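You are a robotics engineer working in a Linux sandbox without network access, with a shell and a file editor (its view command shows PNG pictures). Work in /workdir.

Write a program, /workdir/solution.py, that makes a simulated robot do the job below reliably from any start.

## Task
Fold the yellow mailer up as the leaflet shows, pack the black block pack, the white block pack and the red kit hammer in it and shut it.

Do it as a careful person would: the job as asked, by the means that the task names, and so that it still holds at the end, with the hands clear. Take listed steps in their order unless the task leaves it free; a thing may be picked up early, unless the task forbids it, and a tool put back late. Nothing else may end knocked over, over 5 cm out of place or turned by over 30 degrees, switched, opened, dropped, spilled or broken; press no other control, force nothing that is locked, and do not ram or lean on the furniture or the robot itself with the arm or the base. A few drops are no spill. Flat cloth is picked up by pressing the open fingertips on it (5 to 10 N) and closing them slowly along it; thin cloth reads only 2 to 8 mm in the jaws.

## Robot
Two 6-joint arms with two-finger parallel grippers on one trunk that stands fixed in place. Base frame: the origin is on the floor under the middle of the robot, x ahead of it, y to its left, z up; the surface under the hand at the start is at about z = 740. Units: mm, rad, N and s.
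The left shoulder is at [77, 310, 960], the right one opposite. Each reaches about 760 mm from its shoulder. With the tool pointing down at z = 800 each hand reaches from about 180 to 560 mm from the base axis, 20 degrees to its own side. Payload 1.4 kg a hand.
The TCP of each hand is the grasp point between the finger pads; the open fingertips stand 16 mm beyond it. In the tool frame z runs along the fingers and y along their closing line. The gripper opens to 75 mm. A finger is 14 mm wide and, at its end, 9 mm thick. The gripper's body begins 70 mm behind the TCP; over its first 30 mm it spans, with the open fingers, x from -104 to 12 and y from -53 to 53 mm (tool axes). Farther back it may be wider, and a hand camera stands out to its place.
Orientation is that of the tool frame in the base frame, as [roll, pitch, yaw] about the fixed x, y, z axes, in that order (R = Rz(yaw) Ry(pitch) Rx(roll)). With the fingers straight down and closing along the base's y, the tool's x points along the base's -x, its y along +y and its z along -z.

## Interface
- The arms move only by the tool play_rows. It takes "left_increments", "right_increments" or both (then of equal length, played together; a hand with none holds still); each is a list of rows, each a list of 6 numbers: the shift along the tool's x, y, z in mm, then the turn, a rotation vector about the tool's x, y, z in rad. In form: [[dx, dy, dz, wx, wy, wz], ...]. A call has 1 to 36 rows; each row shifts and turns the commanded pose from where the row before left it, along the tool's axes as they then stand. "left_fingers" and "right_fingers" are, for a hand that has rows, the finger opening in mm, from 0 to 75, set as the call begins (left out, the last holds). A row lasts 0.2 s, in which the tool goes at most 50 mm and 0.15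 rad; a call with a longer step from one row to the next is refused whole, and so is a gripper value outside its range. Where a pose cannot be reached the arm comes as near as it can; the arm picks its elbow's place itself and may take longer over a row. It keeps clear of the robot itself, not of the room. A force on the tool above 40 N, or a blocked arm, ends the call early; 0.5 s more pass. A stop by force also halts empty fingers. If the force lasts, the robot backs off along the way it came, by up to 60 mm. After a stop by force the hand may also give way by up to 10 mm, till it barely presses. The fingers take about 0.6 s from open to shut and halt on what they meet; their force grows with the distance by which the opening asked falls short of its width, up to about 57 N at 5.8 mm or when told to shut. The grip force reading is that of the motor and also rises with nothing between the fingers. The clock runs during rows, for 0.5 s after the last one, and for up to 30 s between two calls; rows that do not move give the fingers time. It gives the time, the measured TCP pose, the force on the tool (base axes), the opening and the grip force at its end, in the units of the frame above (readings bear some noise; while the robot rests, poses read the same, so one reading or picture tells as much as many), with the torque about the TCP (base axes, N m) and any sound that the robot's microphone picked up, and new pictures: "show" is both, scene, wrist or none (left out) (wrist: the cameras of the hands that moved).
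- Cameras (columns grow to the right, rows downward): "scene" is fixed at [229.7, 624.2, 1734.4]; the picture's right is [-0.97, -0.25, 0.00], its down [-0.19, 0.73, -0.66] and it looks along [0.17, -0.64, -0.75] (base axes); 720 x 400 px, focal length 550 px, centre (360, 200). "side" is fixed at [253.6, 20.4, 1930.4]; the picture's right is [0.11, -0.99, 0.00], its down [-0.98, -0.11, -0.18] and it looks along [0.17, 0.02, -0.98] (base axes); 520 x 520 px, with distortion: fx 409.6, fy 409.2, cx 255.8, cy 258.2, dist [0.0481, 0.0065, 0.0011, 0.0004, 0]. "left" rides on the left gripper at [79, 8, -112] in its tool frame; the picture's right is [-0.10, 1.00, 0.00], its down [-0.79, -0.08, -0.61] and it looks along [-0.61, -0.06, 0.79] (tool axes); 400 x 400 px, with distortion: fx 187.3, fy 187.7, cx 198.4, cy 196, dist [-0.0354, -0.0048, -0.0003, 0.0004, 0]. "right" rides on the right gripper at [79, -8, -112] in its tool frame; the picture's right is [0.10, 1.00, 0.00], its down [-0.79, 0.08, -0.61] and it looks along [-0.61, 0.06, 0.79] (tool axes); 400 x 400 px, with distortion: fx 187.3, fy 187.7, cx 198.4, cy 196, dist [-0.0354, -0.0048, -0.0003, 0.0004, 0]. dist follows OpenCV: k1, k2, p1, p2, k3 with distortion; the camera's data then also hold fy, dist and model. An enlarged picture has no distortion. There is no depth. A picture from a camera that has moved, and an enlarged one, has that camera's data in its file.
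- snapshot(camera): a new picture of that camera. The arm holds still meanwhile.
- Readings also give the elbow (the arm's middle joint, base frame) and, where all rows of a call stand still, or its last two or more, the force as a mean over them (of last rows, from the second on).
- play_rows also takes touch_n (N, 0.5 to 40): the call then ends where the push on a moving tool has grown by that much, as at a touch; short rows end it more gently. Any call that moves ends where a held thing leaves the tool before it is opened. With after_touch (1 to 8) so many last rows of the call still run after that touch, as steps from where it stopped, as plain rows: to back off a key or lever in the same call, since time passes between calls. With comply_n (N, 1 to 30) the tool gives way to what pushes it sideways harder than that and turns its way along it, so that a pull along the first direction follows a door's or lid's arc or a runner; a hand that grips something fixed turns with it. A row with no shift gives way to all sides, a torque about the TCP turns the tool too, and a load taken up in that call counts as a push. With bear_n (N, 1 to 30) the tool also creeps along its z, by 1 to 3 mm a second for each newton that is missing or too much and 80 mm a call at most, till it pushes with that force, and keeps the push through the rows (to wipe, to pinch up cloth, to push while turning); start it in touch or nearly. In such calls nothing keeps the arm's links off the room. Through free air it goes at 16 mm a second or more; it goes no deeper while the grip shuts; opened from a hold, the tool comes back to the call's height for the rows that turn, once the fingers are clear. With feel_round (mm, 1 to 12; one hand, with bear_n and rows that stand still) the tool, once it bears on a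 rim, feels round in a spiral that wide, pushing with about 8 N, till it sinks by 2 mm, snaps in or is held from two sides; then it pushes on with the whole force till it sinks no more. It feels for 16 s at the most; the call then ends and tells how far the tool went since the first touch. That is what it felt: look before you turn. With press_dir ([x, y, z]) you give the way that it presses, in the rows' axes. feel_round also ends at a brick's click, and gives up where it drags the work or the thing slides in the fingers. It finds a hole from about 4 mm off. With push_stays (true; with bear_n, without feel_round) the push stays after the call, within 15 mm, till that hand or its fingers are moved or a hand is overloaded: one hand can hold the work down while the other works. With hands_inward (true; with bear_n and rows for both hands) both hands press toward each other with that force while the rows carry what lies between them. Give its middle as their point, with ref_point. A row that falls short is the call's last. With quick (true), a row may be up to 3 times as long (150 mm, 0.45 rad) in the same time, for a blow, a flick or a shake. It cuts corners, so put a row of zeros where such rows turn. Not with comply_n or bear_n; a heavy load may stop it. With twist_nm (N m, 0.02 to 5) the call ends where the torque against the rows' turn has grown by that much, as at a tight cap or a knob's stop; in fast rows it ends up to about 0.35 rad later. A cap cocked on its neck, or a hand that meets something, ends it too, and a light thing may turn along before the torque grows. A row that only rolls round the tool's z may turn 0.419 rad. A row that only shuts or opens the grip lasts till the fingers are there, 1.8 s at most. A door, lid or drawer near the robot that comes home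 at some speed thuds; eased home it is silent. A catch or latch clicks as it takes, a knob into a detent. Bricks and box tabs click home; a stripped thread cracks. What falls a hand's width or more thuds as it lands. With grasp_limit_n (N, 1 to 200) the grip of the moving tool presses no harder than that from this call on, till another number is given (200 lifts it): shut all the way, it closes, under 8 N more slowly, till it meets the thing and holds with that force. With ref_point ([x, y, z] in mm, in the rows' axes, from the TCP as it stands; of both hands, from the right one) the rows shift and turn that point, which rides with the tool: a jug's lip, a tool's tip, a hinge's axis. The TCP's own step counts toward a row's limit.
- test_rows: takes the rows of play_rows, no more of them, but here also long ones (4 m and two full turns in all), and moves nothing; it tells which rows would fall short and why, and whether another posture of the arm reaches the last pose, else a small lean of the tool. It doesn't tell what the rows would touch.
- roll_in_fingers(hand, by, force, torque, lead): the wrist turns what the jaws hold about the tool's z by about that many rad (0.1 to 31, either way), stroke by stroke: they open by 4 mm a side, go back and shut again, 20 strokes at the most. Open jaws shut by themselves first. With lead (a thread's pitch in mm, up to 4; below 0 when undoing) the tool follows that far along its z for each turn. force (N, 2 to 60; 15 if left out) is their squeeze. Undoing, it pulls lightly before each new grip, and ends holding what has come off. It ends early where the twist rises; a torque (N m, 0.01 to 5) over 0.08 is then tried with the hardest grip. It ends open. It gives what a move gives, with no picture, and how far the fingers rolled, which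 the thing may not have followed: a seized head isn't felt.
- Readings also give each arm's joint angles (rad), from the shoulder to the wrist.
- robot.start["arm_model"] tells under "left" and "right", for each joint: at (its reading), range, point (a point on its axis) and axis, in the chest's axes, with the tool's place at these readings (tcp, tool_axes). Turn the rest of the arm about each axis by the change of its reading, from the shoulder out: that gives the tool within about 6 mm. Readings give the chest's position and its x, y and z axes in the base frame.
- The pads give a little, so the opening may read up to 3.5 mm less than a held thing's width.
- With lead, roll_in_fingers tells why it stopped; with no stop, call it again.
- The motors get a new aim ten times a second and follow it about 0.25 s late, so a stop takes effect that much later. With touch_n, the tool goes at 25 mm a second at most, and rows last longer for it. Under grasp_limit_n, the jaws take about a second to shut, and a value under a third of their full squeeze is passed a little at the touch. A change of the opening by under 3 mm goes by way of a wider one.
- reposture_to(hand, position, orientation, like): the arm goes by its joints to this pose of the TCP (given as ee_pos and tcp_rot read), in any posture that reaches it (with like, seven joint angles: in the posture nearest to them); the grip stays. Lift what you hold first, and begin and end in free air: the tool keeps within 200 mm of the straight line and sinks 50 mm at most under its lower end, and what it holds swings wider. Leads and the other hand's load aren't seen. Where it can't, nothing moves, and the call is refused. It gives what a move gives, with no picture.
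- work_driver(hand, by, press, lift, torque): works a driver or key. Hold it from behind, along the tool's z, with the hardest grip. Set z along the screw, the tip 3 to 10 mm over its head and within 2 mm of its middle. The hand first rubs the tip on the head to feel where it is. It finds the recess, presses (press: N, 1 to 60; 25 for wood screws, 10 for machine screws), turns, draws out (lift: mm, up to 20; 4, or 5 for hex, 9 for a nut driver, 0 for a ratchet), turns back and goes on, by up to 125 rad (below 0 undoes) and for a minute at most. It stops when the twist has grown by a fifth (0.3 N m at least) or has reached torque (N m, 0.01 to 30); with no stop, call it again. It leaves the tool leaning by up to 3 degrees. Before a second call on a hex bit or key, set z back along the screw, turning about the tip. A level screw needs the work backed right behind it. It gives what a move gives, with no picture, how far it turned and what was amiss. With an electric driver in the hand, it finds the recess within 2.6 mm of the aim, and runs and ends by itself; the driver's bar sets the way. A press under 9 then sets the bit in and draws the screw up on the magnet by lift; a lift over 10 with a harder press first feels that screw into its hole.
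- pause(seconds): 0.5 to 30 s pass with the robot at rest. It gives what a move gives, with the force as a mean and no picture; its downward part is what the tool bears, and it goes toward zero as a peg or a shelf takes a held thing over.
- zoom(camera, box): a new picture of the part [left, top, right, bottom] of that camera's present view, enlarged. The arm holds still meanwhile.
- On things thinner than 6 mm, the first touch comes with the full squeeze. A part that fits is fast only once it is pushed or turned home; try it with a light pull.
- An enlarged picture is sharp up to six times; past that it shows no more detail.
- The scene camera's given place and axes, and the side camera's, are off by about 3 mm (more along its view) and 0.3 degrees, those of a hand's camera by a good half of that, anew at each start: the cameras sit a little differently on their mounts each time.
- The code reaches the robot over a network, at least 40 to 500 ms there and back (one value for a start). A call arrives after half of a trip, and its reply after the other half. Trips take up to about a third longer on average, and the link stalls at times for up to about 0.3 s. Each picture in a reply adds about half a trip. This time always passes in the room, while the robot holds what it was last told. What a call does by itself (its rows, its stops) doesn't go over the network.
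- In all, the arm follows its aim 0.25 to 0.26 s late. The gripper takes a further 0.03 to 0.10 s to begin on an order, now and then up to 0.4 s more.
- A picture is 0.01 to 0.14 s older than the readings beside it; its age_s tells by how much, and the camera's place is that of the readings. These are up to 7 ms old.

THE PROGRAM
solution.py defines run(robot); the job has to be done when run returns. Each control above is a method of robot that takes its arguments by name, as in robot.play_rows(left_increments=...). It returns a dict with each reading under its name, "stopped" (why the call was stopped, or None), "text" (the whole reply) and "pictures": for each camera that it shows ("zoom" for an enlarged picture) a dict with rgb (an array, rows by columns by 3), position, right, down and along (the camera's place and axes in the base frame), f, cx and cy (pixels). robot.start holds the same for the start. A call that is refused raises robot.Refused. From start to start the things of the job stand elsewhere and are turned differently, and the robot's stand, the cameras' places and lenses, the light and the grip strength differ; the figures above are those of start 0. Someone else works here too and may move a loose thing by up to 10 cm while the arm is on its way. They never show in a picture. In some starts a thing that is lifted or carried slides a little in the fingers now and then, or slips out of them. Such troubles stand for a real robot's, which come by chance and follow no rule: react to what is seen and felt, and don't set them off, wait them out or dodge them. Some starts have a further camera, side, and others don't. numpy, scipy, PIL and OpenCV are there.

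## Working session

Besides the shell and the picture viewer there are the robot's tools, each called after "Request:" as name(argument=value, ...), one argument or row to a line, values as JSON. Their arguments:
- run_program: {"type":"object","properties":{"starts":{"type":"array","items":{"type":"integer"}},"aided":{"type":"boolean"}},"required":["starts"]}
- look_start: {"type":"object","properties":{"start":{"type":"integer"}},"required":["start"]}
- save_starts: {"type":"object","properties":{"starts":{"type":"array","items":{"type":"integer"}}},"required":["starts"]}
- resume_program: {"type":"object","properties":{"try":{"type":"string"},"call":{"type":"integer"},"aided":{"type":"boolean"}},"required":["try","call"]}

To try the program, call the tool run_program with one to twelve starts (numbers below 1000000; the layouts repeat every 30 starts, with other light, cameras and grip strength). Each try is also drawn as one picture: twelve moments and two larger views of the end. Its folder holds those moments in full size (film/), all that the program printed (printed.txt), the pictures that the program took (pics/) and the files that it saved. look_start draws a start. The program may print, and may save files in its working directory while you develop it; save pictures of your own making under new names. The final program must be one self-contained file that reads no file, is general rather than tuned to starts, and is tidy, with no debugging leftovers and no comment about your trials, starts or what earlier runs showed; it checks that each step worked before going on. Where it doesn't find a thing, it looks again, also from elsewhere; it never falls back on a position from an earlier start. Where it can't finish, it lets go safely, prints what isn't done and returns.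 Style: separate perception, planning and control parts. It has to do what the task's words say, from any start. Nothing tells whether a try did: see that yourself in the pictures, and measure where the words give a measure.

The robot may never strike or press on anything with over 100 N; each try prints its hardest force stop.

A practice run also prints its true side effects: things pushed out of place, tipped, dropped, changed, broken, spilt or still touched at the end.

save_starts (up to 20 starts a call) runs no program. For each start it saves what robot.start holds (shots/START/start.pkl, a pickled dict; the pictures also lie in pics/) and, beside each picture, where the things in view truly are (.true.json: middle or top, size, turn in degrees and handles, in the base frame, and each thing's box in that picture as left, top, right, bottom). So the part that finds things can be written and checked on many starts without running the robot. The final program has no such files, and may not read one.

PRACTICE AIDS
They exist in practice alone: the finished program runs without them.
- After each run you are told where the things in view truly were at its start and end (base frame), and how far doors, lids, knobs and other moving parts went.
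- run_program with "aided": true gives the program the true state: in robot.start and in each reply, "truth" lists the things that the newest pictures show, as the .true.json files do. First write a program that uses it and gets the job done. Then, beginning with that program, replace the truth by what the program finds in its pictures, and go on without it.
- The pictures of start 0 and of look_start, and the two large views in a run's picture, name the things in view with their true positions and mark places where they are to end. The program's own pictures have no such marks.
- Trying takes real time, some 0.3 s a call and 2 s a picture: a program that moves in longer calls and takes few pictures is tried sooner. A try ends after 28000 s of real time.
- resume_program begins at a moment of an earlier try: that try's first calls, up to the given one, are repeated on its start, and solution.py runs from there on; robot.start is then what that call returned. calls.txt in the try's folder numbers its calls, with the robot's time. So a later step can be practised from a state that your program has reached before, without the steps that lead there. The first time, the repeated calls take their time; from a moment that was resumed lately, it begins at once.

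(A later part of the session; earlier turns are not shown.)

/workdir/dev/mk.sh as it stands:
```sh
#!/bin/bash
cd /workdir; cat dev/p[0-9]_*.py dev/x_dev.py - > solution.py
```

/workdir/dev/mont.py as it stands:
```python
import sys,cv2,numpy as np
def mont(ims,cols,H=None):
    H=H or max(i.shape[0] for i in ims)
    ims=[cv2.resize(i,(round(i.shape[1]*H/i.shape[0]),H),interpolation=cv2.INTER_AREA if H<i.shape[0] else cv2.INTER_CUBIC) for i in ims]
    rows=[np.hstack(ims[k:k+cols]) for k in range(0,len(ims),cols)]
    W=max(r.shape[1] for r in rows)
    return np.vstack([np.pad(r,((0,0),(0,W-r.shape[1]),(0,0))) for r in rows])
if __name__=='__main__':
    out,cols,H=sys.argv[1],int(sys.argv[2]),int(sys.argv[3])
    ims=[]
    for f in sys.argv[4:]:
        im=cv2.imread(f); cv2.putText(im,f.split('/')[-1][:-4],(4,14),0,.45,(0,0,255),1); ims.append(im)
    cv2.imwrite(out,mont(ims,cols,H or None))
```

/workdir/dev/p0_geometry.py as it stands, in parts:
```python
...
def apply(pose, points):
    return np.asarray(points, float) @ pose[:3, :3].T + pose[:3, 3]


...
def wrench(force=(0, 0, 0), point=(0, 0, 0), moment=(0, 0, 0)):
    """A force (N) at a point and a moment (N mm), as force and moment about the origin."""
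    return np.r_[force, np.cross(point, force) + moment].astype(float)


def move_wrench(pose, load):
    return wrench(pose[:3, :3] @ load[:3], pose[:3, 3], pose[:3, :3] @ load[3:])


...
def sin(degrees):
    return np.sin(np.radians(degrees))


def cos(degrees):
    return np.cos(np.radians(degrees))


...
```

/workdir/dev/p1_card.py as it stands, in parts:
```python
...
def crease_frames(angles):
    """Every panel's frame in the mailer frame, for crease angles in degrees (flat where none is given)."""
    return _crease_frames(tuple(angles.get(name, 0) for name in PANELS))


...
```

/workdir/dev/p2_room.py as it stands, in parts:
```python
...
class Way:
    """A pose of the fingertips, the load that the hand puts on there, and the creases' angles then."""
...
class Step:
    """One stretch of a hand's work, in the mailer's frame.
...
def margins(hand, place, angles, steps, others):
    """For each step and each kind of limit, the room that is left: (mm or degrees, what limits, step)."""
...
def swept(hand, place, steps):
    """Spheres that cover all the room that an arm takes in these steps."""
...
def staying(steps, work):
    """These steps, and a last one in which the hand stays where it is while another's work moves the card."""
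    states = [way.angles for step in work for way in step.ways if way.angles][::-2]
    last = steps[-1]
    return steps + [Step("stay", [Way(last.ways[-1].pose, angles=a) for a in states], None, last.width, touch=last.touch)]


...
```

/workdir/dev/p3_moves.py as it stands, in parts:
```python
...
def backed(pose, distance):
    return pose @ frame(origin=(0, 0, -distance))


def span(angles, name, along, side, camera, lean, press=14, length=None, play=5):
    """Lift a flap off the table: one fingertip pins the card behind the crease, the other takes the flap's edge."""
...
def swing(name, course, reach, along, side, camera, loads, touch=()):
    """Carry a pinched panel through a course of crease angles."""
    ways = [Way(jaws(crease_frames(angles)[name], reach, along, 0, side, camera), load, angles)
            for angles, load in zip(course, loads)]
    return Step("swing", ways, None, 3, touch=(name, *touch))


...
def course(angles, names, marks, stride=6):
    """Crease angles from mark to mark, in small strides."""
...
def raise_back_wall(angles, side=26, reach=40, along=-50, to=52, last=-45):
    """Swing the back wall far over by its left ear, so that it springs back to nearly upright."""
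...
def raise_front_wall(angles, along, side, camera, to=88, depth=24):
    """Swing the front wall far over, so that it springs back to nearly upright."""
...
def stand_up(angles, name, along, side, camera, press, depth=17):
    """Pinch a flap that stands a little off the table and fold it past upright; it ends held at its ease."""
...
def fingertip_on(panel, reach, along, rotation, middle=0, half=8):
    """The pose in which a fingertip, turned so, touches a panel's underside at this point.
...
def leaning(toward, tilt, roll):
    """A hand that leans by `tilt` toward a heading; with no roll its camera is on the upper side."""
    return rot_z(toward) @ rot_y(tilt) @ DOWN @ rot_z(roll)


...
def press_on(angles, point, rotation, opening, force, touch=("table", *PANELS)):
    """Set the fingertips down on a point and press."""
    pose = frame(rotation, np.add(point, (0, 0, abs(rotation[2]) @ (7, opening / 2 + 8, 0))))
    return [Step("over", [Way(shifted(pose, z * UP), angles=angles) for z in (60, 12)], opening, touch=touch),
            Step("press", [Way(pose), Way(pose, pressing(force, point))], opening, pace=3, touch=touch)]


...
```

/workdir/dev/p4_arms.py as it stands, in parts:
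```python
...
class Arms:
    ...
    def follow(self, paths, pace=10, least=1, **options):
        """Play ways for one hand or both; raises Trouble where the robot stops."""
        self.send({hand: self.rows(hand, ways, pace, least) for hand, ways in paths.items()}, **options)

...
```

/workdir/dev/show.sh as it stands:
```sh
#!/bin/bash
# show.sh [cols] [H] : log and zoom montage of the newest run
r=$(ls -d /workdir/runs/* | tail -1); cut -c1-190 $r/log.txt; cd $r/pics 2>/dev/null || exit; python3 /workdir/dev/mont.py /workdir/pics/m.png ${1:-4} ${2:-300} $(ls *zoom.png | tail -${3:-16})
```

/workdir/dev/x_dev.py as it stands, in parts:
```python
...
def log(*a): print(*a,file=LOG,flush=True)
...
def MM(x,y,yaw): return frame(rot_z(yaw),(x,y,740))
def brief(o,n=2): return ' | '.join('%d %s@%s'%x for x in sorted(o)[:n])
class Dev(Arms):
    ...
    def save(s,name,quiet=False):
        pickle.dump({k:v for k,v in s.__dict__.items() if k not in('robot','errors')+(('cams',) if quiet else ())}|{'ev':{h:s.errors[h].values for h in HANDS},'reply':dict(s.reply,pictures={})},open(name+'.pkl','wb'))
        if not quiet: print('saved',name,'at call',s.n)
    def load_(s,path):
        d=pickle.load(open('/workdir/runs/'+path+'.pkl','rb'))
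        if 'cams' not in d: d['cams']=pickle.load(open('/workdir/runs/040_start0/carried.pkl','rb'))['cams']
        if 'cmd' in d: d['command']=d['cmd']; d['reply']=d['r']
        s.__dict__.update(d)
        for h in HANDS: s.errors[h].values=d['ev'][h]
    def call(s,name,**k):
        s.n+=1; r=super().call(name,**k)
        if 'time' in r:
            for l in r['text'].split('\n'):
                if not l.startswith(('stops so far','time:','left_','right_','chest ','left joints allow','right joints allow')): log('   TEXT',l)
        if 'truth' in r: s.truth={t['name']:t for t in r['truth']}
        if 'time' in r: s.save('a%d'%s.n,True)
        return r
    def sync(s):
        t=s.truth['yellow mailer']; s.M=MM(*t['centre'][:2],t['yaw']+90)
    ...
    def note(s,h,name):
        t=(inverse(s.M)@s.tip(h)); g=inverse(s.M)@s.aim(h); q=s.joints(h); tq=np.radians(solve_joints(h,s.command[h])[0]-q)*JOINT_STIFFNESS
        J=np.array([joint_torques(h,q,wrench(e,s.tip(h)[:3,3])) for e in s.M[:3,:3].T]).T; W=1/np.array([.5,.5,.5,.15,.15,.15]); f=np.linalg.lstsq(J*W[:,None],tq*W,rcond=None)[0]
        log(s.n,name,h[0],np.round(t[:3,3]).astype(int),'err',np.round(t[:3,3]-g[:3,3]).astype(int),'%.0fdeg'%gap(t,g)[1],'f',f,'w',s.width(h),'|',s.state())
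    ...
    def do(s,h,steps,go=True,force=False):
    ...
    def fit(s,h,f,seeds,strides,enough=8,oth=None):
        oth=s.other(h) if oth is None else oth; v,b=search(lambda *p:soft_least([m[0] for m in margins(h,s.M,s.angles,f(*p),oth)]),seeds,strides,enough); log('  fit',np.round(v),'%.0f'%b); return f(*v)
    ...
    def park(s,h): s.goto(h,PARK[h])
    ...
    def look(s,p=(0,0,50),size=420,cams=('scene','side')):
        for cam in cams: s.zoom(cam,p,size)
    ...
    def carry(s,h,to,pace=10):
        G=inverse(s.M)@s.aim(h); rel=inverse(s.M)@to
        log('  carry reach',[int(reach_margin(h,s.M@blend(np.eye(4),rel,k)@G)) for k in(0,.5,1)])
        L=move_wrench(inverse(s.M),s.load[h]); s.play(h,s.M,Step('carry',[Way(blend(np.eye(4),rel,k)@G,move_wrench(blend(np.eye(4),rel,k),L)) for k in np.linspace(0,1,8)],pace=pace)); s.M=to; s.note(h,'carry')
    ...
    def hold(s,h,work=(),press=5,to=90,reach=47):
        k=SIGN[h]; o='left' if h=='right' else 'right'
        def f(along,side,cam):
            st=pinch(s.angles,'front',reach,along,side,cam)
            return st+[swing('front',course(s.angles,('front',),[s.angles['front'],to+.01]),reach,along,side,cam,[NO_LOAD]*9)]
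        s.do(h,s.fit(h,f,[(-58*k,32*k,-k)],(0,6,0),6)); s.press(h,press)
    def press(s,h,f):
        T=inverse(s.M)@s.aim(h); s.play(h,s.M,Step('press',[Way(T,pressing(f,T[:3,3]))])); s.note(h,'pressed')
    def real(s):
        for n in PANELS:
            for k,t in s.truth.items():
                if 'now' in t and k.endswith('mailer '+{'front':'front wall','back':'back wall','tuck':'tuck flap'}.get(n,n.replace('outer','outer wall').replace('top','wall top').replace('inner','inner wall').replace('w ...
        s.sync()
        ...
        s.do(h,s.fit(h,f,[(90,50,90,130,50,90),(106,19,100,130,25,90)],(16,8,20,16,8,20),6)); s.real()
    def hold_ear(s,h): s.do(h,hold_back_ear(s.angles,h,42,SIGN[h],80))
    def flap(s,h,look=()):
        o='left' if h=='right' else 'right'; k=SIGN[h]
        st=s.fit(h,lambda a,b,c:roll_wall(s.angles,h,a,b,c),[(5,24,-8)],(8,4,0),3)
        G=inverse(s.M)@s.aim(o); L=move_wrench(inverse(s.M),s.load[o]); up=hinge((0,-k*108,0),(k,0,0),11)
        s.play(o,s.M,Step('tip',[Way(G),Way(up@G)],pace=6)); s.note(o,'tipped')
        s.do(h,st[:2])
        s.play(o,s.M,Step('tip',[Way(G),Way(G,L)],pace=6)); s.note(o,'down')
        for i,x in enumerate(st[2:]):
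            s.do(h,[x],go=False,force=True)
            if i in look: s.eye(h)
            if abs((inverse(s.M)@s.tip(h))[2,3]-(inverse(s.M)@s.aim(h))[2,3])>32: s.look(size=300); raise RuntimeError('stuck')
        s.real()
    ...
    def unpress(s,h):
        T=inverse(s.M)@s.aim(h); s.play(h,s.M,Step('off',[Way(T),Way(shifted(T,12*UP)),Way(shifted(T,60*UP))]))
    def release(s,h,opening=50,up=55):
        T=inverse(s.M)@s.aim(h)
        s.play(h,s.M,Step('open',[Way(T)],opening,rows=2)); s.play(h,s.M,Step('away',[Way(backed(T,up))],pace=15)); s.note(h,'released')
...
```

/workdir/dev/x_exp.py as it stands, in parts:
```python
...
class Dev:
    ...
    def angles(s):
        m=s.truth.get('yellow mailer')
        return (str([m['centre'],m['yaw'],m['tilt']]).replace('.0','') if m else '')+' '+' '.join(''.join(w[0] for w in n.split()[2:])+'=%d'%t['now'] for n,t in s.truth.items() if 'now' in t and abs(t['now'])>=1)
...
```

View /workdir/pics/m.png

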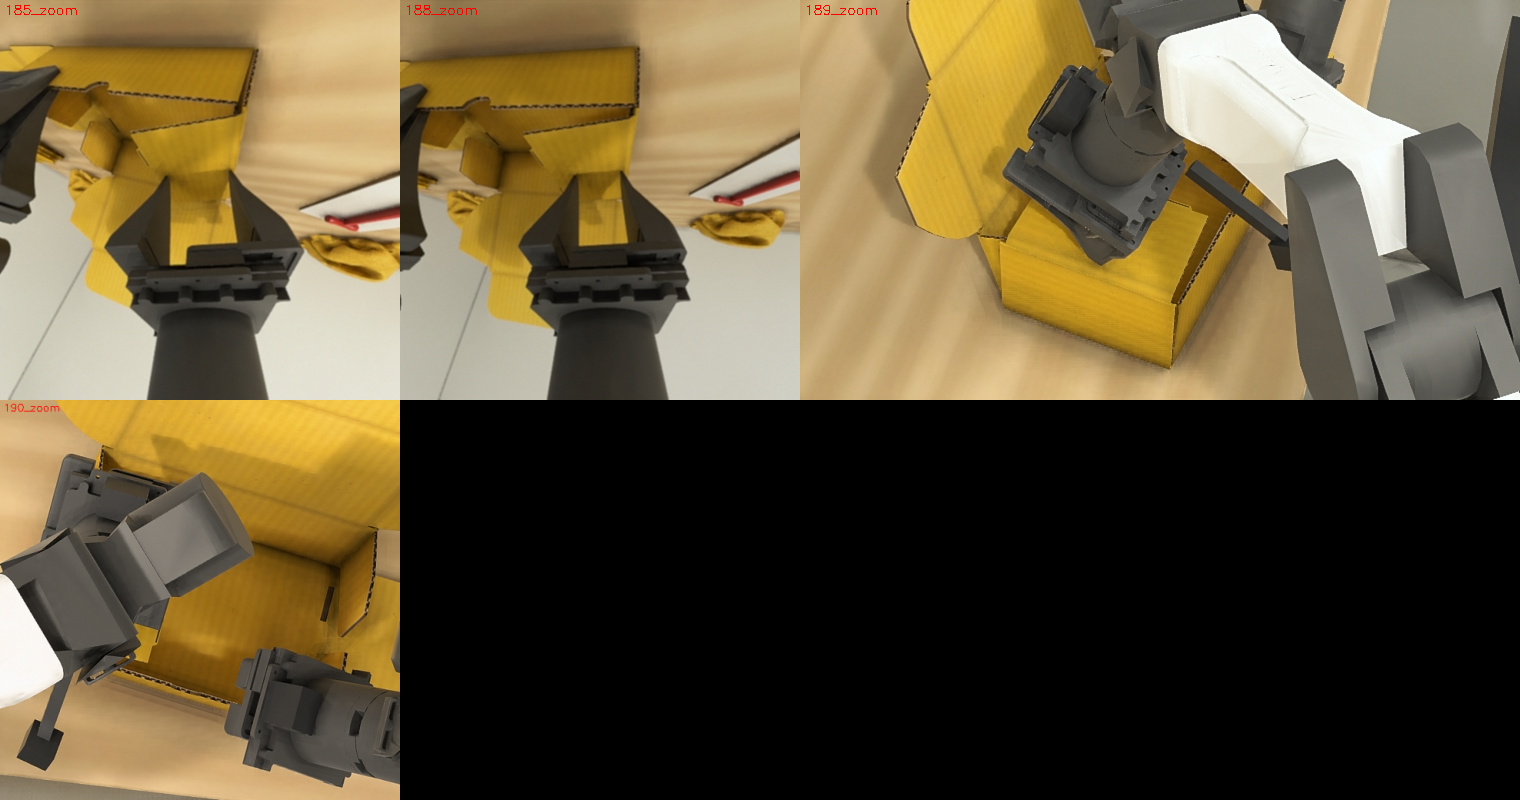

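```bash
cd /workdir; cut -c1-150 runs/052_start0/log.txt | head -30; grep -o "yellow mailer back wall turns[^;]*" runs/05[2-4]_start0/*.txt | head -3; sed -n 76,92p runs/052_start0/calls.txt | tr '\n' ' '
```

```text
  plan 1 reach@swing | 5 front@squeeze
51 down l [-104   51   33] err [-1  1  3] 0deg f [ 0.1 -0.8 -1.1] w 37.0 | [424, -243, 741, 26, 0] fw=45
52 close l [-99  44  44] err [ 4 -6 13] 2deg f [-0.6 -1.1 -2.7] w 15.2 | [426, -247, 741, 27, 0] fw=58
53 squeeze l [-71  41  53] err [-3 -9  5] 2deg f [0.3 1.9 0.7] w 2.9 | [428, -253, 742, 25, 0] fw=86
55 swing l [-24  42  25] err [ 1 -8  1] 3deg f [ 0.3  2.9 -7.5] w 2.3 | [426, -243, 742, 25, 0] fw=148 lfe=-28 rfe=-28
56 swing l [-68  41  53] err [ 0 -9  5] 2deg f [ 0.   1.6 -0.6] w 2.3 | [428, -252, 742, 26, 0] fw=88 lfe=-13 rfe=-13
58 released l [-70  81  90] err [ 0  0 -3] 0deg f [0.1 0.7 1.1] w 49.8 | [428, -252, 741, 26, 0] 
63 close r [101 142   3] err [0 2 2] 1deg f [  0.2  -0.2 -14.7] w 53.6 | [428, -251, 742, 26, 0] 
64 span r [100 119  31] err [-1 -1 -6] 2deg f [ -0.6   0.4 -11.7] w 52.4 | [428, -251, 742, 26, 0] lbe=61
69 down r [ 95 146  17] err [0 0 3] 0deg f [ 0.4 -0.3 -1.3] w 34.4 | [428, -251, 742, 26, 0] lbe=26
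70 close r [ 96 146  22] err [2 1 8] 1deg f [ 0.8 -0.6 -3.5] w 17.1 | [428, -251, 741, 25, 0] lbe=28
71 squeeze r [ 97 129  44] err [ 3 -8 14] 3deg f [ 0.9  0.6 -5.2] w 1.6 | [429, -249, 742, 26, 0] lbe=63
72 squeeze r [ 97 124  46] err [2 3 6] 1deg f [ 0.5 -0.8 -2.8] w 1.4 | [429, -249, 742, 26, 0] lbe=66
73 swing r [ 97 130  44] err [2 3 6] 1deg f [ 0.6 -1.2 -2.9] w 1.4 | [429, -249, 741, 26, 0] lbe=60
75 released r [ 78 153  79] err [-2 -1 -4] 1deg f [-0.1  0.4  1.4] w 49.8 | [429, -249, 742, 26, 0] lbe=47
  fit [-138   20] 8
81 down l [117 135  35] err [1 2 5] 0deg f [-0.4 -0.9 -1.1] w 25.7 | [429, -249, 742, 26, 0] 
82 close l [117 131  35] err [ 1 -3  5] 2deg f [-0.2  0.7 -0.6] w 2.3 | [429, -249, 742, 26, 0] 
83 squeeze l [117 129  37] err [ 1 -2  5] 1deg f [-0.1  0.  -0.7] w 1.6 | [429, -249, 742, 26, 0] lbe=49
86 swing l [ 42 140  55] err [3 6 3] 2deg f [ -0.9  -2.8 -11.3] w 1.6 | [434, -253, 743, 25, 1] lbe=-43 row=-2 rbe=-14
87 swing l [ 71 150  49] err [ 1  5 -2] 2deg f [-0.4 -3.1 -2.8] w 1.6 | [435, -253, 746, 25, 3] riw=4 rwt=2 lbe=-6 row=-10 low=2
89 released l [ 77 194  75] err [ 1  0 -1] 0deg f [-0.2  1.   0.9] w 50.1 | [434, -253, 741, 25, 0] 
91 parked r [-195 -180  240] err [3 0 0] 0deg f [-0.5 -0.1  0.1] w 49.9 | [434, -252, 741, 25, 0] bw=82
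  fit [-58  32  -1] 9
94 down l [-68  59  51] err [0 1 3] 0deg f [ 0.  -0.6 -0.9] w 36.3 | [434, -252, 741, 25, 0] 
95 close l [-68  58  51] err [0 0 3] 0deg f [ 0.  -0.3 -0.7] w 2.2 | [436, -251, 742, 25, 0] 
96 swing l [-66  57  51] err [ 0 -1  3] 1deg f [-0.1 -0.1 -0.6] w 2.2 | [436, -251, 742, 25, 0] bw=81
97 pressed l [-67  59  50] err [0 1 2] 0deg f [-0.  -0.2 -1.5] w 2.2 | [436, -251, 742, 25, 0] 
  carry reach [27, 49, 53]
98 carry l [-68  55  48] err [ 1 -2  0] 1deg f [-0.3  0.4 -0.5] w 2.2 | [403, -242, 742, -9, 0] bw=75
76 207.5 s play_rows 77 209.3 s play_rows 78 212.0 s play_rows 79 215.1 s play_rows 80 216.7 s play_rows 81 218.2 s play_rows 82 221.0 s play_rows 83 222.8 s play_rows 84 230.7 s play_rows 85 232.7 s play_rows 86 245.3 s pause 87 248.6 s play_rows 88 249.7 s play_rows 89 251.1 s play_rows 90 254.1 s play_rows 91 258.0 s play_rows 92 265.6 s play_rows 
```

```bash
cd /workdir
sed -i 's/hold_back_ear(s.angles,h,42,SIGN\[h\],80)/hold_back_ear(s.angles,h,42,SIGN[h],90)/; s/\[(5,24,-8)\],(8,4,0),3)/[(0,24,-8)],(0,4,0),3)/' dev/x_dev.py
dev/mk.sh <<'E'
def run(robot):
    d=Dev(robot); d.load_('053_start0/ears'); d.last={}; d.real(); d.park('left'); d.press('right',0); d.release('right'); d.real()
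    d.hold_ear('right'); d.real(); d.save('ear_held')
    d.flap('left',(4,6,8)); d.press('right',0); d.release('right',30,70); d.park('right'); d.park('left'); d.real(); d.look(); d.save('left_flap'); log({k:v for k,v in d.angles.items() if abs(v)>2})
E
```

```text
(no output)
```

Request:
resume_program(
  try="053_start0",
  call=133,
  aided=true,
)

```text
start 0: the program ran to its end; ended at 478 s after 33 calls; force stops 0; side effects: none; picture: runs/055_start0/film.png
truly, at the start (base frame, mm): yellow mailer middle [382.0, -214.0, 741.0], turned -98.0 degrees; black block pack middle [414.0, 159.0, 756.0], turned -121.0 degrees; yellow mailer inside top [386.0, -214.0, 743.0], turned -98.0 degrees; white block pack middle [490.0, 122.0, 756.0], turned -118.0 degrees; red kit hammer middle [605.0, 65.0, 756.0], turned -26.0 degrees; black two-by-six brick middle [374.0, 441.0, 746.0], turned -91.0 degrees; black two-by-six brick middle [324.0, 438.0, 746.0], turned 92.0 degrees; yellow two-by-two brick middle [423.0, 453.0, 746.0], turned 95.0 degrees; white base plate middle [380.0, 579.0, 742.0], turned -88.0 degrees; black two-by-four brick middle [426.0, 395.0, 746.0], turned 86.0 degrees; yellow mailer front wall middle [282.0, -200.0, 741.0], turned to 0.0 degrees (shut 90.0, open 0.0); black two-by-four brick middle [374.0, 364.0, 746.0], turned 88.0 degrees; black two-by-four brick middle [324.0, 362.0, 746.0], turned -90.0 degrees; yellow mailer left front ear middle [302.0, -66.0, 741.0], turned to -0.0 degrees (shut 90.0, open 0.0); yellow mailer left outer wall middle [403.0, -71.0, 741.0], turned to 0.0 degrees (shut 90.0, open 0.0); black two-by-four brick middle [420.0, 329.0, 746.0], turned -88.0 degrees
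truly, at the end (base frame, mm): yellow mailer middle [421.0, -240.0, 741.0], turned -108.0 degrees; black block pack middle [414.0, 159.0, 756.0], turned -121.0 degrees; yellow mailer inside top [424.0, -241.0, 743.0], turned -108.0 degrees; white block pack middle [490.0, 122.0, 756.0], turned -118.0 degrees; red kit hammer middle [605.0, 66.0, 756.0], turned -26.0 degrees; yellow mailer right lid wing middle [461.0, -383.0, 877.0], turned to 0.4 degrees (shut 90.0, open 0.0); yellow mailer right inner wall middle [352.0, -450.0, 742.0], turned to 0.1 degrees (shut 90.0, open 0.0); yellow mailer right wall top middle [364.0, -414.0, 742.0], turned to -0.1 degrees (shut 90.0, open 0.0); yellow mailer right front ear middle [351.0, -330.0, 777.0], turned to 86.7 degrees (shut 90.0, open 0.0); yellow mailer right back ear middle [426.0, -356.0, 779.0], turned to 83.3 degrees (shut 90.0, open 0.0); yellow mailer right outer wall middle [376.0, -377.0, 742.0], turned to 0.1 degrees (shut 90.0, open 0.0); black two-by-four brick middle [324.0, 362.0, 746.0], turned -90.0 degrees; black two-by-four brick middle [420.0, 329.0, 746.0], turned -88.0 degrees; black two-by-four brick middle [374.0, 364.0, 746.0], turned 88.0 degrees; yellow mailer tuck flap middle [510.0, -269.0, 973.0], turned to -0.0 degrees (shut 90.0, open 0.0); yellow mailer lid middle [499.0, -266.0, 876.0], turned to 0.5 degrees (shut 90.0, open 0.0)
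truly, parts that move: yellow mailer front wall turns from 90 (shut) to 0 (open) degrees: 0 at the start, 0 to 88 on the way, 87.1 at the end; yellow mailer left front ear turns from 90 (shut) to 0 (open) degrees: -0 at the start, -0 to 88.9 on the way, 87.1 at the end; yellow mailer left outer wall turns from 90 (shut) to 0 (open) degrees: 0 at the start, -0.5 to 2.3 on the way, 0 at the end; yellow mailer right front ear turns from 90 (shut) to 0 (open) degrees: 86.9 at the start, 86.7 to 86.9 on the way, 86.7 at the end; yellow mailer left wall top turns from 90 (shut) to 0 (open) degrees: -0 at the start, -0 to 17.5 on the way, 17.5 at the end; yellow mailer left inner wall turns from 90 (shut) to 0 (open) degrees: -0 at the start, -0.4 to 7.3 on the way, -0.4 at the end; yellow mailer right outer wall turns from 90 (shut) to 0 (open) degrees: 0 at the start, 0 to 11 on the way, 0.1 at the end; yellow mailer left back ear turns from 90 (shut) to 0 (open) degrees: 77.5 at the start, 77.5 to 78.9 on the way, 77.6 at the end
saved ear_held at call 142
saved left_flap at call 166
```

```bash
cd /workdir; dev/show.sh 5 300 | tail -26
```

```text
135 pressed r [-70 -58  51] err [0 0 2] 0deg f [ 0.4  0.8 -2.4] w 2.2 | [402, -242, 742, -11, 0] rfe=86 fw=87 rbe=84 bw=72 lfe=87 lbe=77
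137 released r [-73 -88  94] err [-2 -1 -1] 0deg f [ 0.1 -0.1  0.9] w 50.2 | [402, -242, 741, -11, 0] 
  plan 2 right wing@down | 3 right wing@close
140 down r [  41 -110   50] err [-3  0  2] 0deg f [ 1.3  0.1 -2.4] w 30.0 | [402, -242, 741, -11, 0] 
141 close r [  43 -111   51] err [ 0 -1  3] 0deg f [ 1.1  0.3 -2.6] w 1.9 | [407, -239, 742, -13, 0] rbe=82
142 swing r [  29 -108   40] err [ 0 -2  1] 1deg f [  2.4   0.5 -12. ] w 1.9 | [418, -239, 742, -17, 0] rbe=84 bw=92
  fit [ 0. 33. -8.] 2
143 tipped r [  28 -119   43] err [ 2 -2  6] 1deg f [ 5.9  2.4 -8.1] w 1.8 | [417, -241, 763, -16, 11] row=10
146 under l [-11 237  14] err [-3  3 -2] 0deg f [ 0.3 -0.5  0. ] w 0.0 | [417, -241, 763, -16, 11] 
147 down r [  26 -111   41] err [ 1 -1  2] 1deg f [  2.8   0.6 -12.7] w 1.8 | [418, -239, 744, -16, 1] liw=7 row=1 lwt=7 low=2
148 lift l [-11 136 124] err [-3 -4 -1] 1deg f [-0.1  0.1  0.7] w 0.0 | [417, -238, 743, -16, 1] 
149 spread l [-13 110 107] err [-5 -5  1] 1deg f [ 0.5 -0.5 -0.7] w 57.5 | [417, -238, 743, -16, 1] 
150 roll l [-17  91  66] err [-9  1 -8] 2deg f [ 0.5 -0.5 -1.1] w 57.5 | [417, -238, 743, -16, 1] lwt=17
151 roll l [-23  94  42] err [-15   5 -16] 3deg f [ 0.6 -0.3 -1. ] w 51.7 | [417, -238, 743, -16, 1] 
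152 roll l [-23  96  31] err [-15   6 -15] 3deg f [ 0.5 -0.1 -1.1] w 40.5 | [417, -238, 743, -16, 1] 
154 roll l [-18 100  26] err [-10   6 -10] 2deg f [ 0.6 -0.1 -1.8] w 25.5 | [419, -238, 742, -17, 0] 
  plan 2 left front ear@squeeze | 33 reach@squeeze
155 squeeze l [-14 105  27] err [-6  0 -1] 1deg f [ 1.1 -0.1 -0.6] w 1.9 | [421, -240, 742, -18, 0] lfe=88
157 let go l [-14 105  27] err [-6  0 -2] 1deg f [ 1.  -0.1 -0.4] w 35.9 | [421, -240, 742, -18, 0] lfe=87
160 pressed r [  26 -112   42] err [ 2 -3  4] 1deg f [ 3.1  1.1 -4.6] w 1.8 | [421, -240, 742, -18, 0] 
162 released r [ -21 -117   91] err [ 2 -2  2] 0deg f [ 0.7  0.4 -1.2] w 29.9 | [421, -240, 741, -18, 0] 
{'front': 87.1, 'back': 92.0, 'left front ear': 87.1, 'left back ear': 77.6, 'left top': np.float64(90.0), 'left inner': np.float64(90.0), 'right front ear': 86.7, 'right back ear': 83.3}
```

```bash
cd /workdir
dev/mk.sh <<'E'
def run(robot):
    d=Dev(robot); d.load_('055_start0/ear_held'); d.last={}; d.real()
    def bw(t=''): log(t,d.reply['time'],{k[14:]:v['now'] for k,v in d.truth.items() if 'back' in k and 'now' in v})
    d.press('right',0); bw(); d.release('right',30,70); bw()
    for t in (2,4,8,16):
        d.call('pause',seconds=t); bw('pause')
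    d.real(); d.hold('right',to=88); bw('held')
    d.flap('left',(4,6,8)); d.park('left'); bw(); d.real(); d.look(); d.save('left_flap'); log({k:v for k,v in d.angles.items() if abs(v)>2})
E
```

```text
(no output)
```

Request:
resume_program(
  try="055_start0",
  call=142,
  aided=true,
)

```text
start 0: the program crashed; ended at 508 s after 26 calls; force stops 0; side effects: kitbox front is still touched; kitbox left roll is still touched; kitbox left inner is still touched; picture: runs/056_start0/film.png
truly, at the start (base frame, mm): yellow mailer middle [382.0, -214.0, 741.0], turned -98.0 degrees; black block pack middle [414.0, 159.0, 756.0], turned -121.0 degrees; yellow mailer inside top [386.0, -214.0, 743.0], turned -98.0 degrees; white block pack middle [490.0, 122.0, 756.0], turned -118.0 degrees; red kit hammer middle [605.0, 65.0, 756.0], turned -26.0 degrees; black two-by-six brick middle [374.0, 441.0, 746.0], turned -91.0 degrees; black two-by-six brick middle [324.0, 438.0, 746.0], turned 92.0 degrees; yellow two-by-two brick middle [423.0, 453.0, 746.0], turned 95.0 degrees; white base plate middle [380.0, 579.0, 742.0], turned -88.0 degrees; black two-by-four brick middle [426.0, 395.0, 746.0], turned 86.0 degrees; yellow mailer front wall middle [282.0, -200.0, 741.0], turned to 0.0 degrees (shut 90.0, open 0.0); black two-by-four brick middle [374.0, 364.0, 746.0], turned 88.0 degrees; black two-by-four brick middle [324.0, 362.0, 746.0], turned -90.0 degrees; yellow mailer left front ear middle [302.0, -66.0, 741.0], turned to -0.0 degrees (shut 90.0, open 0.0); yellow mailer left outer wall middle [403.0, -71.0, 741.0], turned to 0.0 degrees (shut 90.0, open 0.0); black two-by-four brick middle [420.0, 329.0, 746.0], turned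 -88.0 degrees
truly, at the end (base frame, mm): yellow mailer middle [421.0, -242.0, 741.0], turned -108.0 degrees; black block pack middle [414.0, 159.0, 756.0], turned -121.0 degrees; yellow mailer inside top [425.0, -243.0, 743.0], turned -108.0 degrees; white block pack middle [478.0, 79.0, 756.0], turned -118.0 degrees; red kit hammer middle [605.0, 66.0, 756.0], turned -26.0 degrees; yellow mailer left inner wall middle [441.0, -178.0, 820.0], turned to 17.3 degrees (shut 90.0, open 0.0); yellow mailer left wall top middle [452.0, -142.0, 814.0], turned to 64.7 degrees (shut 90.0, open 0.0); yellow mailer right front ear middle [353.0, -332.0, 777.0], turned to 86.8 degrees (shut 90.0, open 0.0); yellow mailer left front ear middle [417.0, -131.0, 777.0], turned to 90.2 degrees (shut 90.0, open 0.0); yellow mailer left outer wall middle [454.0, -139.0, 777.0], turned to 90.4 degrees (shut 90.0, open 0.0); yellow mailer front wall middle [356.0, -221.0, 777.0], turned to 88.0 degrees (shut 90.0, open 0.0); yellow mailer left back ear middle [494.0, -159.0, 781.0], turned to 98.4 degrees (shut 90.0, open 0.0); yellow mailer right outer wall middle [378.0, -379.0, 742.0], turned to 0.6 degrees (shut 90.0, open 0.0); yellow mailer right back ear middle [431.0, -358.0, 781.0], turned to 84.2 degrees (shut 90.0, open 0.0); yellow mailer left lid wing middle [548.0, -152.0, 875.0], turned to 0.2 degrees (shut 90.0, open 0.0); yellow mailer back wall middle [492.0, -264.0, 776.0], turned to 77.9 degrees (shut 90.0, open 0.0)
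truly, parts that move: yellow mailer front wall turns from 90 (shut) to 0 (open) degrees: 0 at the start, 0 to 88.1 on the way, 88 at the end; yellow mailer left front ear turns from 90 (shut) to 0 (open) degrees: -0 at the start, -0 to 90.2 on the way, 90.2 at the end; yellow mailer left outer wall turns from 90 (shut) to 0 (open) degrees: 0 at the start, 0 to 90.4 on the way, 90.4 at the end; yellow mailer right front ear turns from 90 (shut) to 0 (open) degrees: 86.9 at the start, 86.8 to 86.9 on the way, 86.8 at the end; yellow mailer left wall top turns from 90 (shut) to 0 (open) degrees: -0 at the start, -0 to 64.7 on the way, 64.7 at the end; yellow mailer left inner wall turns from 90 (shut) to 0 (open) degrees: -0 at the start, -0 to 17.4 on the way, 17.3 at the end; yellow mailer right outer wall turns from 90 (shut) to 0 (open) degrees: 0 at the start, 0 to 10.6 on the way, 0.6 at the end; yellow mailer left back ear turns from 90 (shut) to 0 (open) degrees: 77.5 at the start, 77.4 to 98.4 on the way, 98.4 at the end
Traceback (most recent call last):
  File "solution.py", line 1030, in run
    d.flap('left',(4,6,8)); d.park('left'); bw(); d.real(); d.look(); d.save('left_flap'); log({k:v for k,v in d.angles.items() if abs(v)>2})
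    ~~~~~~^^^^^^^^^^^^^^^^
  File "solution.py", line 1000, in flap
    if abs((inverse(s.M)@s.tip(h))[2,3]-(inverse(s.M)@s.aim(h))[2,3])>32: s.look(size=300); raise RuntimeError('stuck')
                                                                                            ^^^^^^^^^^^^^^^^^^^^^^^^^^^
RuntimeError: stuck
```

```bash
cd /workdir; dev/show.sh 5 300 | tail -32
```

```text
143 pressed r [  28 -112   42] err [ 2 -2  4] 0deg f [ 3.   0.8 -4.4] w 1.7 | [418, -239, 742, -17, 0] rbe=84 rfe=86 bw=92 fw=87 lbe=77
 437.4 {'right back ear': 84.5, 'back wall': 92.0, 'left back ear': 77.5}
145 released r [ -21 -115   90] err [1 0 2] 0deg f [ 1.6  0.3 -2.2] w 29.9 | [418, -239, 741, -17, 0] bw=82 lfe=87
 440.2 {'right back ear': 84.4, 'back wall': 82.8}
pause 442.8 {'right back ear': 84.4, 'back wall': 82.8}
pause 447.4 {'right back ear': 84.4, 'back wall': 82.8}
pause 456.1 {'right back ear': 84.4, 'back wall': 82.8}
pause 472.7 {'right back ear': 84.4, 'back wall': 82.8}
  fit [ 58 -32   1] 9
152 down r [-66 -57  53] err [2 1 5] 1deg f [ 0.8  1.3 -4.7] w 36.0 | [418, -239, 741, -17, 0] 
153 close r [-67 -57  53] err [1 1 5] 1deg f [ 0.9  1.3 -4.8] w 2.1 | [421, -241, 742, -17, 0] bw=81
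154 swing r [-67 -57  53] err [1 1 5] 1deg f [ 0.9  1.3 -4.8] w 2.1 | [421, -241, 741, -17, 0] 
155 pressed r [-68 -58  52] err [0 0 4] 0deg f [ 0.7  1.2 -8.9] w 2.1 | [421, -241, 741, -17, 0] 
held 484.8 {'right back ear': 84.3, 'back wall': 81.3, 'left back ear': 77.4}
  fit [ 0. 28. -8.] 2
156 tipped r [-67 -69  62] err [ 1 -1  5] 0deg f [ 0.9  2.7 -5. ] w 2.1 | [420, -243, 761, -17, 11] row=10
159 under l [ -9 237  16] err [-1  3  0] 0deg f [ 0.1 -0.7 -0.2] w 0.0 | [420, -243, 761, -17, 11] 
160 down r [-67 -58  52] err [1 0 4] 0deg f [ 0.7  1.3 -9. ] w 2.1 | [421, -241, 742, -17, 0] liw=4 lwt=4 low=9
161 lift l [-11 140 126] err [-3  0  1] 1deg f [ 0.8 -1.5 -0.6] w 0.0 | [421, -242, 741, -17, 0] liw=6 lwt=7 low=71 lbe=84
162 spread l [-10 108 117] err [-2 -6 12] 2deg f [ 1.6 -1.7 -3. ] w 58.0 | [421, -242, 741, -17, 0] liw=12 lwt=12 low=90 lfe=90 lbe=90
163 roll l [-8 80 86] err [  0 -10  12] 3deg f [ 1.  -0.4 -4.2] w 58.2 | [421, -242, 741, -17, 0] liw=14 lwt=60 low=87 bw=77
164 roll l [-7 77 82] err [  1 -12  25] 3deg f [ 2.6 -1.1 -8.4] w 52.1 | [421, -242, 741, -17, 0] lwt=62 low=90 lbe=98
165 roll l [-7 80 80] err [  1 -10  34] 3deg f [  3.7  -1.5 -11. ] w 41.1 | [421, -242, 741, -18, 0] liw=17 lwt=64
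```

```bash
cd /workdir
dev/mk.sh <<'E'
def lean_on_wall(angles, rotation, along, force=18, reach=56):
    def way(back, push):
        state = dict(angles, back=back, lid=min(0, 1.8 * (150 - back)))
        panel = crease_frames(state)["back"]
        load = wrench(push * np.array([-sin(11), 0, -cos(11)]), apply(panel, (reach, along, 0)))
        return Way(fingertip_on(panel, reach, along, rotation), load, state)
    start = way(138, 0).pose
    down = Step("lean", [way(140, 5)] + [way(a, f) for a, f in zip(np.linspace(142, 158, 5), np.linspace(8, force, 5))], 0, pace=4, touch=("back", "lid"))
    return [Step("over", [Way(backed(start, d), angles=dict(angles,back=140)) for d in (60, 12)], 0, touch=("back",)), down,
            Step("off", [way(150, 8), way(142, 2), Way(start), Way(backed(start, 70))], 0, pace=6, touch=("back", "lid"))]
def run(robot):
    d=Dev(robot); d.load_('040_start0/carried'); d.sync(); e='left back ear'
    def bw(t=''): log(t,d.reply['time'],{k[14:]:v['now'] for k,v in d.truth.items() if ('back' in k or 'lid' in k) and 'now' in v})
    d.do('left',raise_front_wall(d.angles,-50,35,-1)); d.release('left'); d.real(); d.park('left')
    d.do('right',span(d.angles,e,-35,-15,1,62)); d.real()
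    d.do('right',stand_up(d.angles,e,-28,-15,1,0.5,20)); d.release('right'); d.real()
    w=raise_back_wall(d.angles)
    d.do('right',d.fit('right',lambda a,t:staying(press_on(d.angles,(0,-215,2.8),leaning(a,t,0),50,9),w),[(-138,20)],(16,8),6,swept('left',d.M,w))[:-1]); d.real()
    w=raise_back_wall(d.angles); w[-2].hold=0
    d.do('left',w[:-1]); bw('swung'); d.save('swung'); d.unpress('right'); d.note('left','alone')
    st=d.fit('right',lambda a,t,r:lean_on_wall(d.angles,leaning(a,t,r),-45),[(-110,20,r) for r in(0,90,-90,180)],(16,8,20),8)
    d.do('right',st[:1]); bw('over')
    more=swing(e,course(d.angles,('back',e),[(148,-45),(158,-45)],2),40,-50,26,1,[wrench((0,0,-3),(66.5,106,0))]*9)
    log(brief(margins('left',d.M,d.angles,[more],())))
    d.do('right',[Step('lean',st[1].ways[:2],0,pace=4,touch=st[1].touch)],go=False,force=True); bw('touch')
    d.follow({h:[Way(d.M@x.pose,move_wrench(d.M,x.load)) for x in ways] for h,ways in(('left',more.ways),('right',st[1].ways[2:]))},4); d.note('right','both'); bw('both')
    d.call('pause',seconds=12); d.note('right','held'); d.note('left','held'); bw('held'); d.look(size=300)
    home=w[-1]; d.follow({'left':[Way(d.M@x.pose,move_wrench(d.M,x.load)) for x in more.ways[::-1]+home.ways[:1]],'right':[Way(d.M@x.pose,move_wrench(d.M,x.load)) for x in st[2].ways]},6); d.note('right','off'); bw('off')
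    d.angles['back']=140; d.park('right')
    d.do('left',[home],go=False,force=True); d.release('left'); d.real(); bw('released'); d.save('walls')
    d.hold('left',press=1); d.sync(); d.carry('left',MM(400,-240,-10),5); d.press('left',5); d.real(); bw('carried'); d.save('held')
E
```

```text
(no output)
```

Request:
resume_program(
  try="040_start0",
  call=48,
  aided=true,
)

```text
start 0: the program ran to its end; ended at 297 s after 59 calls; force stops 0; side effects: kitbox front is still touched; picture: runs/057_start0/film.png
truly, at the start (base frame, mm): yellow mailer middle [382.0, -214.0, 741.0], turned -98.0 degrees; black block pack middle [414.0, 159.0, 756.0], turned -121.0 degrees; yellow mailer inside top [386.0, -214.0, 743.0], turned -98.0 degrees; white block pack middle [490.0, 122.0, 756.0], turned -118.0 degrees; red kit hammer middle [605.0, 65.0, 756.0], turned -26.0 degrees; black two-by-six brick middle [374.0, 441.0, 746.0], turned -91.0 degrees; black two-by-six brick middle [324.0, 438.0, 746.0], turned 92.0 degrees; yellow two-by-two brick middle [423.0, 453.0, 746.0], turned 95.0 degrees; white base plate middle [380.0, 579.0, 742.0], turned -88.0 degrees; black two-by-four brick middle [426.0, 395.0, 746.0], turned 86.0 degrees; yellow mailer front wall middle [282.0, -200.0, 741.0], turned to 0.0 degrees (shut 90.0, open 0.0); black two-by-four brick middle [374.0, 364.0, 746.0], turned 88.0 degrees; black two-by-four brick middle [324.0, 362.0, 746.0], turned -90.0 degrees; yellow mailer left front ear middle [302.0, -66.0, 741.0], turned to -0.0 degrees (shut 90.0, open 0.0); yellow mailer left outer wall middle [403.0, -71.0, 741.0], turned to 0.0 degrees (shut 90.0, open 0.0); black two-by-four brick middle [420.0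, 329.0, 746.0], turned -88.0 degrees
truly, at the end (base frame, mm): yellow mailer middle [395.0, -244.0, 742.0], turned -100.0 degrees; black block pack middle [414.0, 159.0, 756.0], turned -121.0 degrees; yellow mailer inside top [399.0, -244.0, 744.0], turned -100.0 degrees; white block pack middle [490.0, 122.0, 756.0], turned -117.0 degrees; red kit hammer middle [605.0, 67.0, 756.0], turned -26.0 degrees; yellow mailer front wall middle [329.0, -232.0, 778.0], turned to 90.0 degrees (shut 90.0, open 0.0); yellow mailer left front ear middle [345.0, -99.0, 775.0], turned to -13.0 degrees (shut 90.0, open 0.0); yellow mailer left outer wall middle [419.0, -102.0, 742.0], turned to 0.5 degrees (shut 90.0, open 0.0); yellow mailer left wall top middle [425.0, -63.0, 742.0], turned to 0.9 degrees (shut 90.0, open 0.0); yellow mailer back wall middle [464.0, -255.0, 778.0], turned to 84.8 degrees (shut 90.0, open 0.0); yellow mailer left back ear middle [487.0, -122.0, 775.0], turned to -2.1 degrees (shut 90.0, open 0.0); yellow mailer left lid wing middle [492.0, -133.0, 878.0], turned to 0.7 degrees (shut 90.0, open 0.0); yellow mailer lid middle [472.0, -256.0, 878.0], turned to 1.0 degrees (shut 90.0, open 0.0); yellow mailer left inner wall middle [432.0, -26.0, 743.0], turned to 0.6 degrees (shut 90.0, open 0.0); yellow mailer right front ear middle [300.0, -363.0, 777.0], turned to -13.0 degrees (shut 90.0, open 0.0); yellow mailer right lid wing middle [450.0, -378.0, 880.0], turned to 0.8 degrees (shut 90.0, open 0.0)
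truly, parts that move: yellow mailer front wall turns from 90 (shut) to 0 (open) degrees: 0 at the start, 0 to 148 on the way, 90 at the end; yellow mailer left front ear turns from 90 (shut) to 0 (open) degrees: -0 at the start, -27.8 to -0 on the way, -13 at the end; yellow mailer left outer wall turns from 90 (shut) to 0 (open) degrees: 0 at the start, 0 to 2.2 on the way, 0.5 at the end; yellow mailer right front ear turns from 90 (shut) to 0 (open) degrees: 0 at the start, -27.8 to 0 on the way, -13 at the end; yellow mailer right wall top turns from 90 (shut) to 0 (open) degrees: -0 at the start, -0.2 to 0.2 on the way, 0.1 at the end; yellow mailer right inner wall turns from 90 (shut) to 0 (open) degrees: -0 at the start, -0 to 0.5 on the way, 0.5 at the end; yellow mailer right outer wall turns from 90 (shut) to 0 (open) degrees: 0 at the start, -0.4 to 1 on the way, 0 at the end; yellow mailer left wall top turns from 90 (shut) to 0 (open) degrees: -0 at the start, -0 to 2.2 on the way, 0.9 at the end
saved swung at call 86
saved walls at call 99
saved held at call 107
```

```bash
cd /workdir; dev/show.sh 5 300 | tail -32
```

```text
  fit [-138   20] 7
  RESYNC [-0.4  0.2  1.5 -1.3 -0.4  0.4]
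82 down l [117 134  35] err [0 0 5] 0deg f [-0.2 -0.6 -0.9] w 26.4 | [425, -250, 742, 25, 0] 
83 close l [117 130  38] err [ 1 -3  8] 1deg f [-0.2  0.1 -1.1] w 1.9 | [425, -250, 742, 25, 0] 
84 squeeze l [117 130  37] err [ 0 -1  4] 1deg f [-0.  -0.4 -0.9] w 1.9 | [425, -250, 742, 25, 0] lbe=49
86 swing l [ 43 141  56] err [4 7 5] 3deg f [ -0.6  -4.  -12.5] w 1.8 | [427, -256, 742, 24, 0] lbe=-43 rbe=-6
swung 234.6 {'left back ear': -43.1, 'left lid wing': 0.3, 'right back ear': -6.0, 'right lid wing': 0.9}
87 alone l [ 41 141  54] err [1 7 3] 2deg f [ -0.6  -3.1 -11.6] w 1.7 | [423, -258, 742, 22, 0] lbe=-41 rbe=-14
  fit [-110   20  180] 9
over 245.7 {'left back ear': -40.2, 'back wall': 143.6, 'left lid wing': 0.3, 'lid': -0.3, 'right back ear': -16.9, 'right lid wing': 0.9}
10 left back ear@swing | 35 reach@swing
90 lean r [ 15 -44  39] err [-13   1  -4] 3deg f [-0.3  0.4 -6.9] w 0.1 | [422, -258, 741, 21, 0] bw=144 rbe=-17
touch 247.6 {'left back ear': -40.1, 'back wall': 144.1, 'lid': -0.3, 'left lid wing': 0.3, 'right back ear': -17.7, 'right lid wing': 0.9}
91 both r [  5 -45  29] err [-12   0   0] 3deg f [ -2.5   0.6 -18.7] w 0.1 | [421, -258, 741, 21, 0] bw=151 rbe=-31
both 249.8 {'left back ear': -42.4, 'back wall': 151.1, 'lid': -0.3, 'left lid wing': 0.3, 'right back ear': -31.6, 'right lid wing': 0.9}
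92 held r [  6 -45  29] err [-12   0   0] 3deg f [ -2.5   0.6 -18.5] w 0.1 | [421, -259, 741, 21, 0] lbe=-42 rbe=-45 fw=86
92 held l [ 35 139  54] err [4 4 7] 2deg f [ 1.3 -4.8 -8.5] w 1.7 | [421, -259, 741, 21, 0] 
held 262.5 {'left back ear': -42.6, 'back wall': 152.2, 'lid': -0.7, 'right back ear': -45.2, 'left lid wing': 0.3, 'right lid wing': 0.8}
95 off r [ 22 -65 108] err [-1  2 -4] 1deg f [-0.1 -0.3  1.4] w 0.1 | [420, -260, 741, 19, 0] lbe=-32 bw=138 rbe=-23
off 267.9 {'left back ear': -32.3, 'left lid wing': 0.3, 'lid': -0.2, 'right lid wing': 0.8, 'back wall': 138.2, 'right back ear': -23.9}
97 swing l [ 70 149  49] err [ 0  3 -3] 1deg f [-0.4 -0.9 -1.4] w 1.7 | [423, -259, 754, 19, 5] lbe=-2 llw=5 lwt=2 low=2 bw=93 l=1
99 released l [ 77 195  75] err [ 1  1 -1] 0deg f [-0.2 -0.2 -0. ] w 50.3 | [423, -259, 741, 19, 0] bw=91
released 277.0 {'left back ear': -2.1, 'left lid wing': 0.7, 'lid': 1.4, 'back wall': 91.7, 'right lid wing': 0.8}
  fit [-58  32  -1] 9
102 down l [-68  58  51] err [0 0 3] 0deg f [ 0.  -0.5 -0.8] w 36.1 | [423, -259, 741, 19, 0] 
103 close l [-68  58  51] err [0 0 3] 0deg f [ 0.  -0.4 -0.7] w 2.5 | [428, -257, 742, 19, 0] bw=90
104 swing l [-66  58  51] err [1 0 3] 1deg f [-0.2 -0.3 -0.6] w 2.5 | [427, -258, 742, 19, 0] fw=88
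105 pressed l [-66  58  50] err [1 0 2] 1deg f [-0.2 -0.2 -1.4] w 2.5 | [427, -258, 742, 19, 0] 
  carry reach [32, 50, 53]
106 carry l [-74  54  49] err [-4 -4  0] 1deg f [ 0.3  0.7 -0.7] w 2.5 | [395, -244, 742, -10, 0] bw=84
107 pressed l [-74  55  48] err [-4 -3  0] 0deg f [ 0.1  0.7 -4.5] w 2.5 | [395, -244, 742, -10, 0] 
carried 296.9 {'back wall': 84.8, 'left back ear': -2.1, 'left lid wing': 0.7, 'lid': 1.0, 'right lid wing': 0.8}
```

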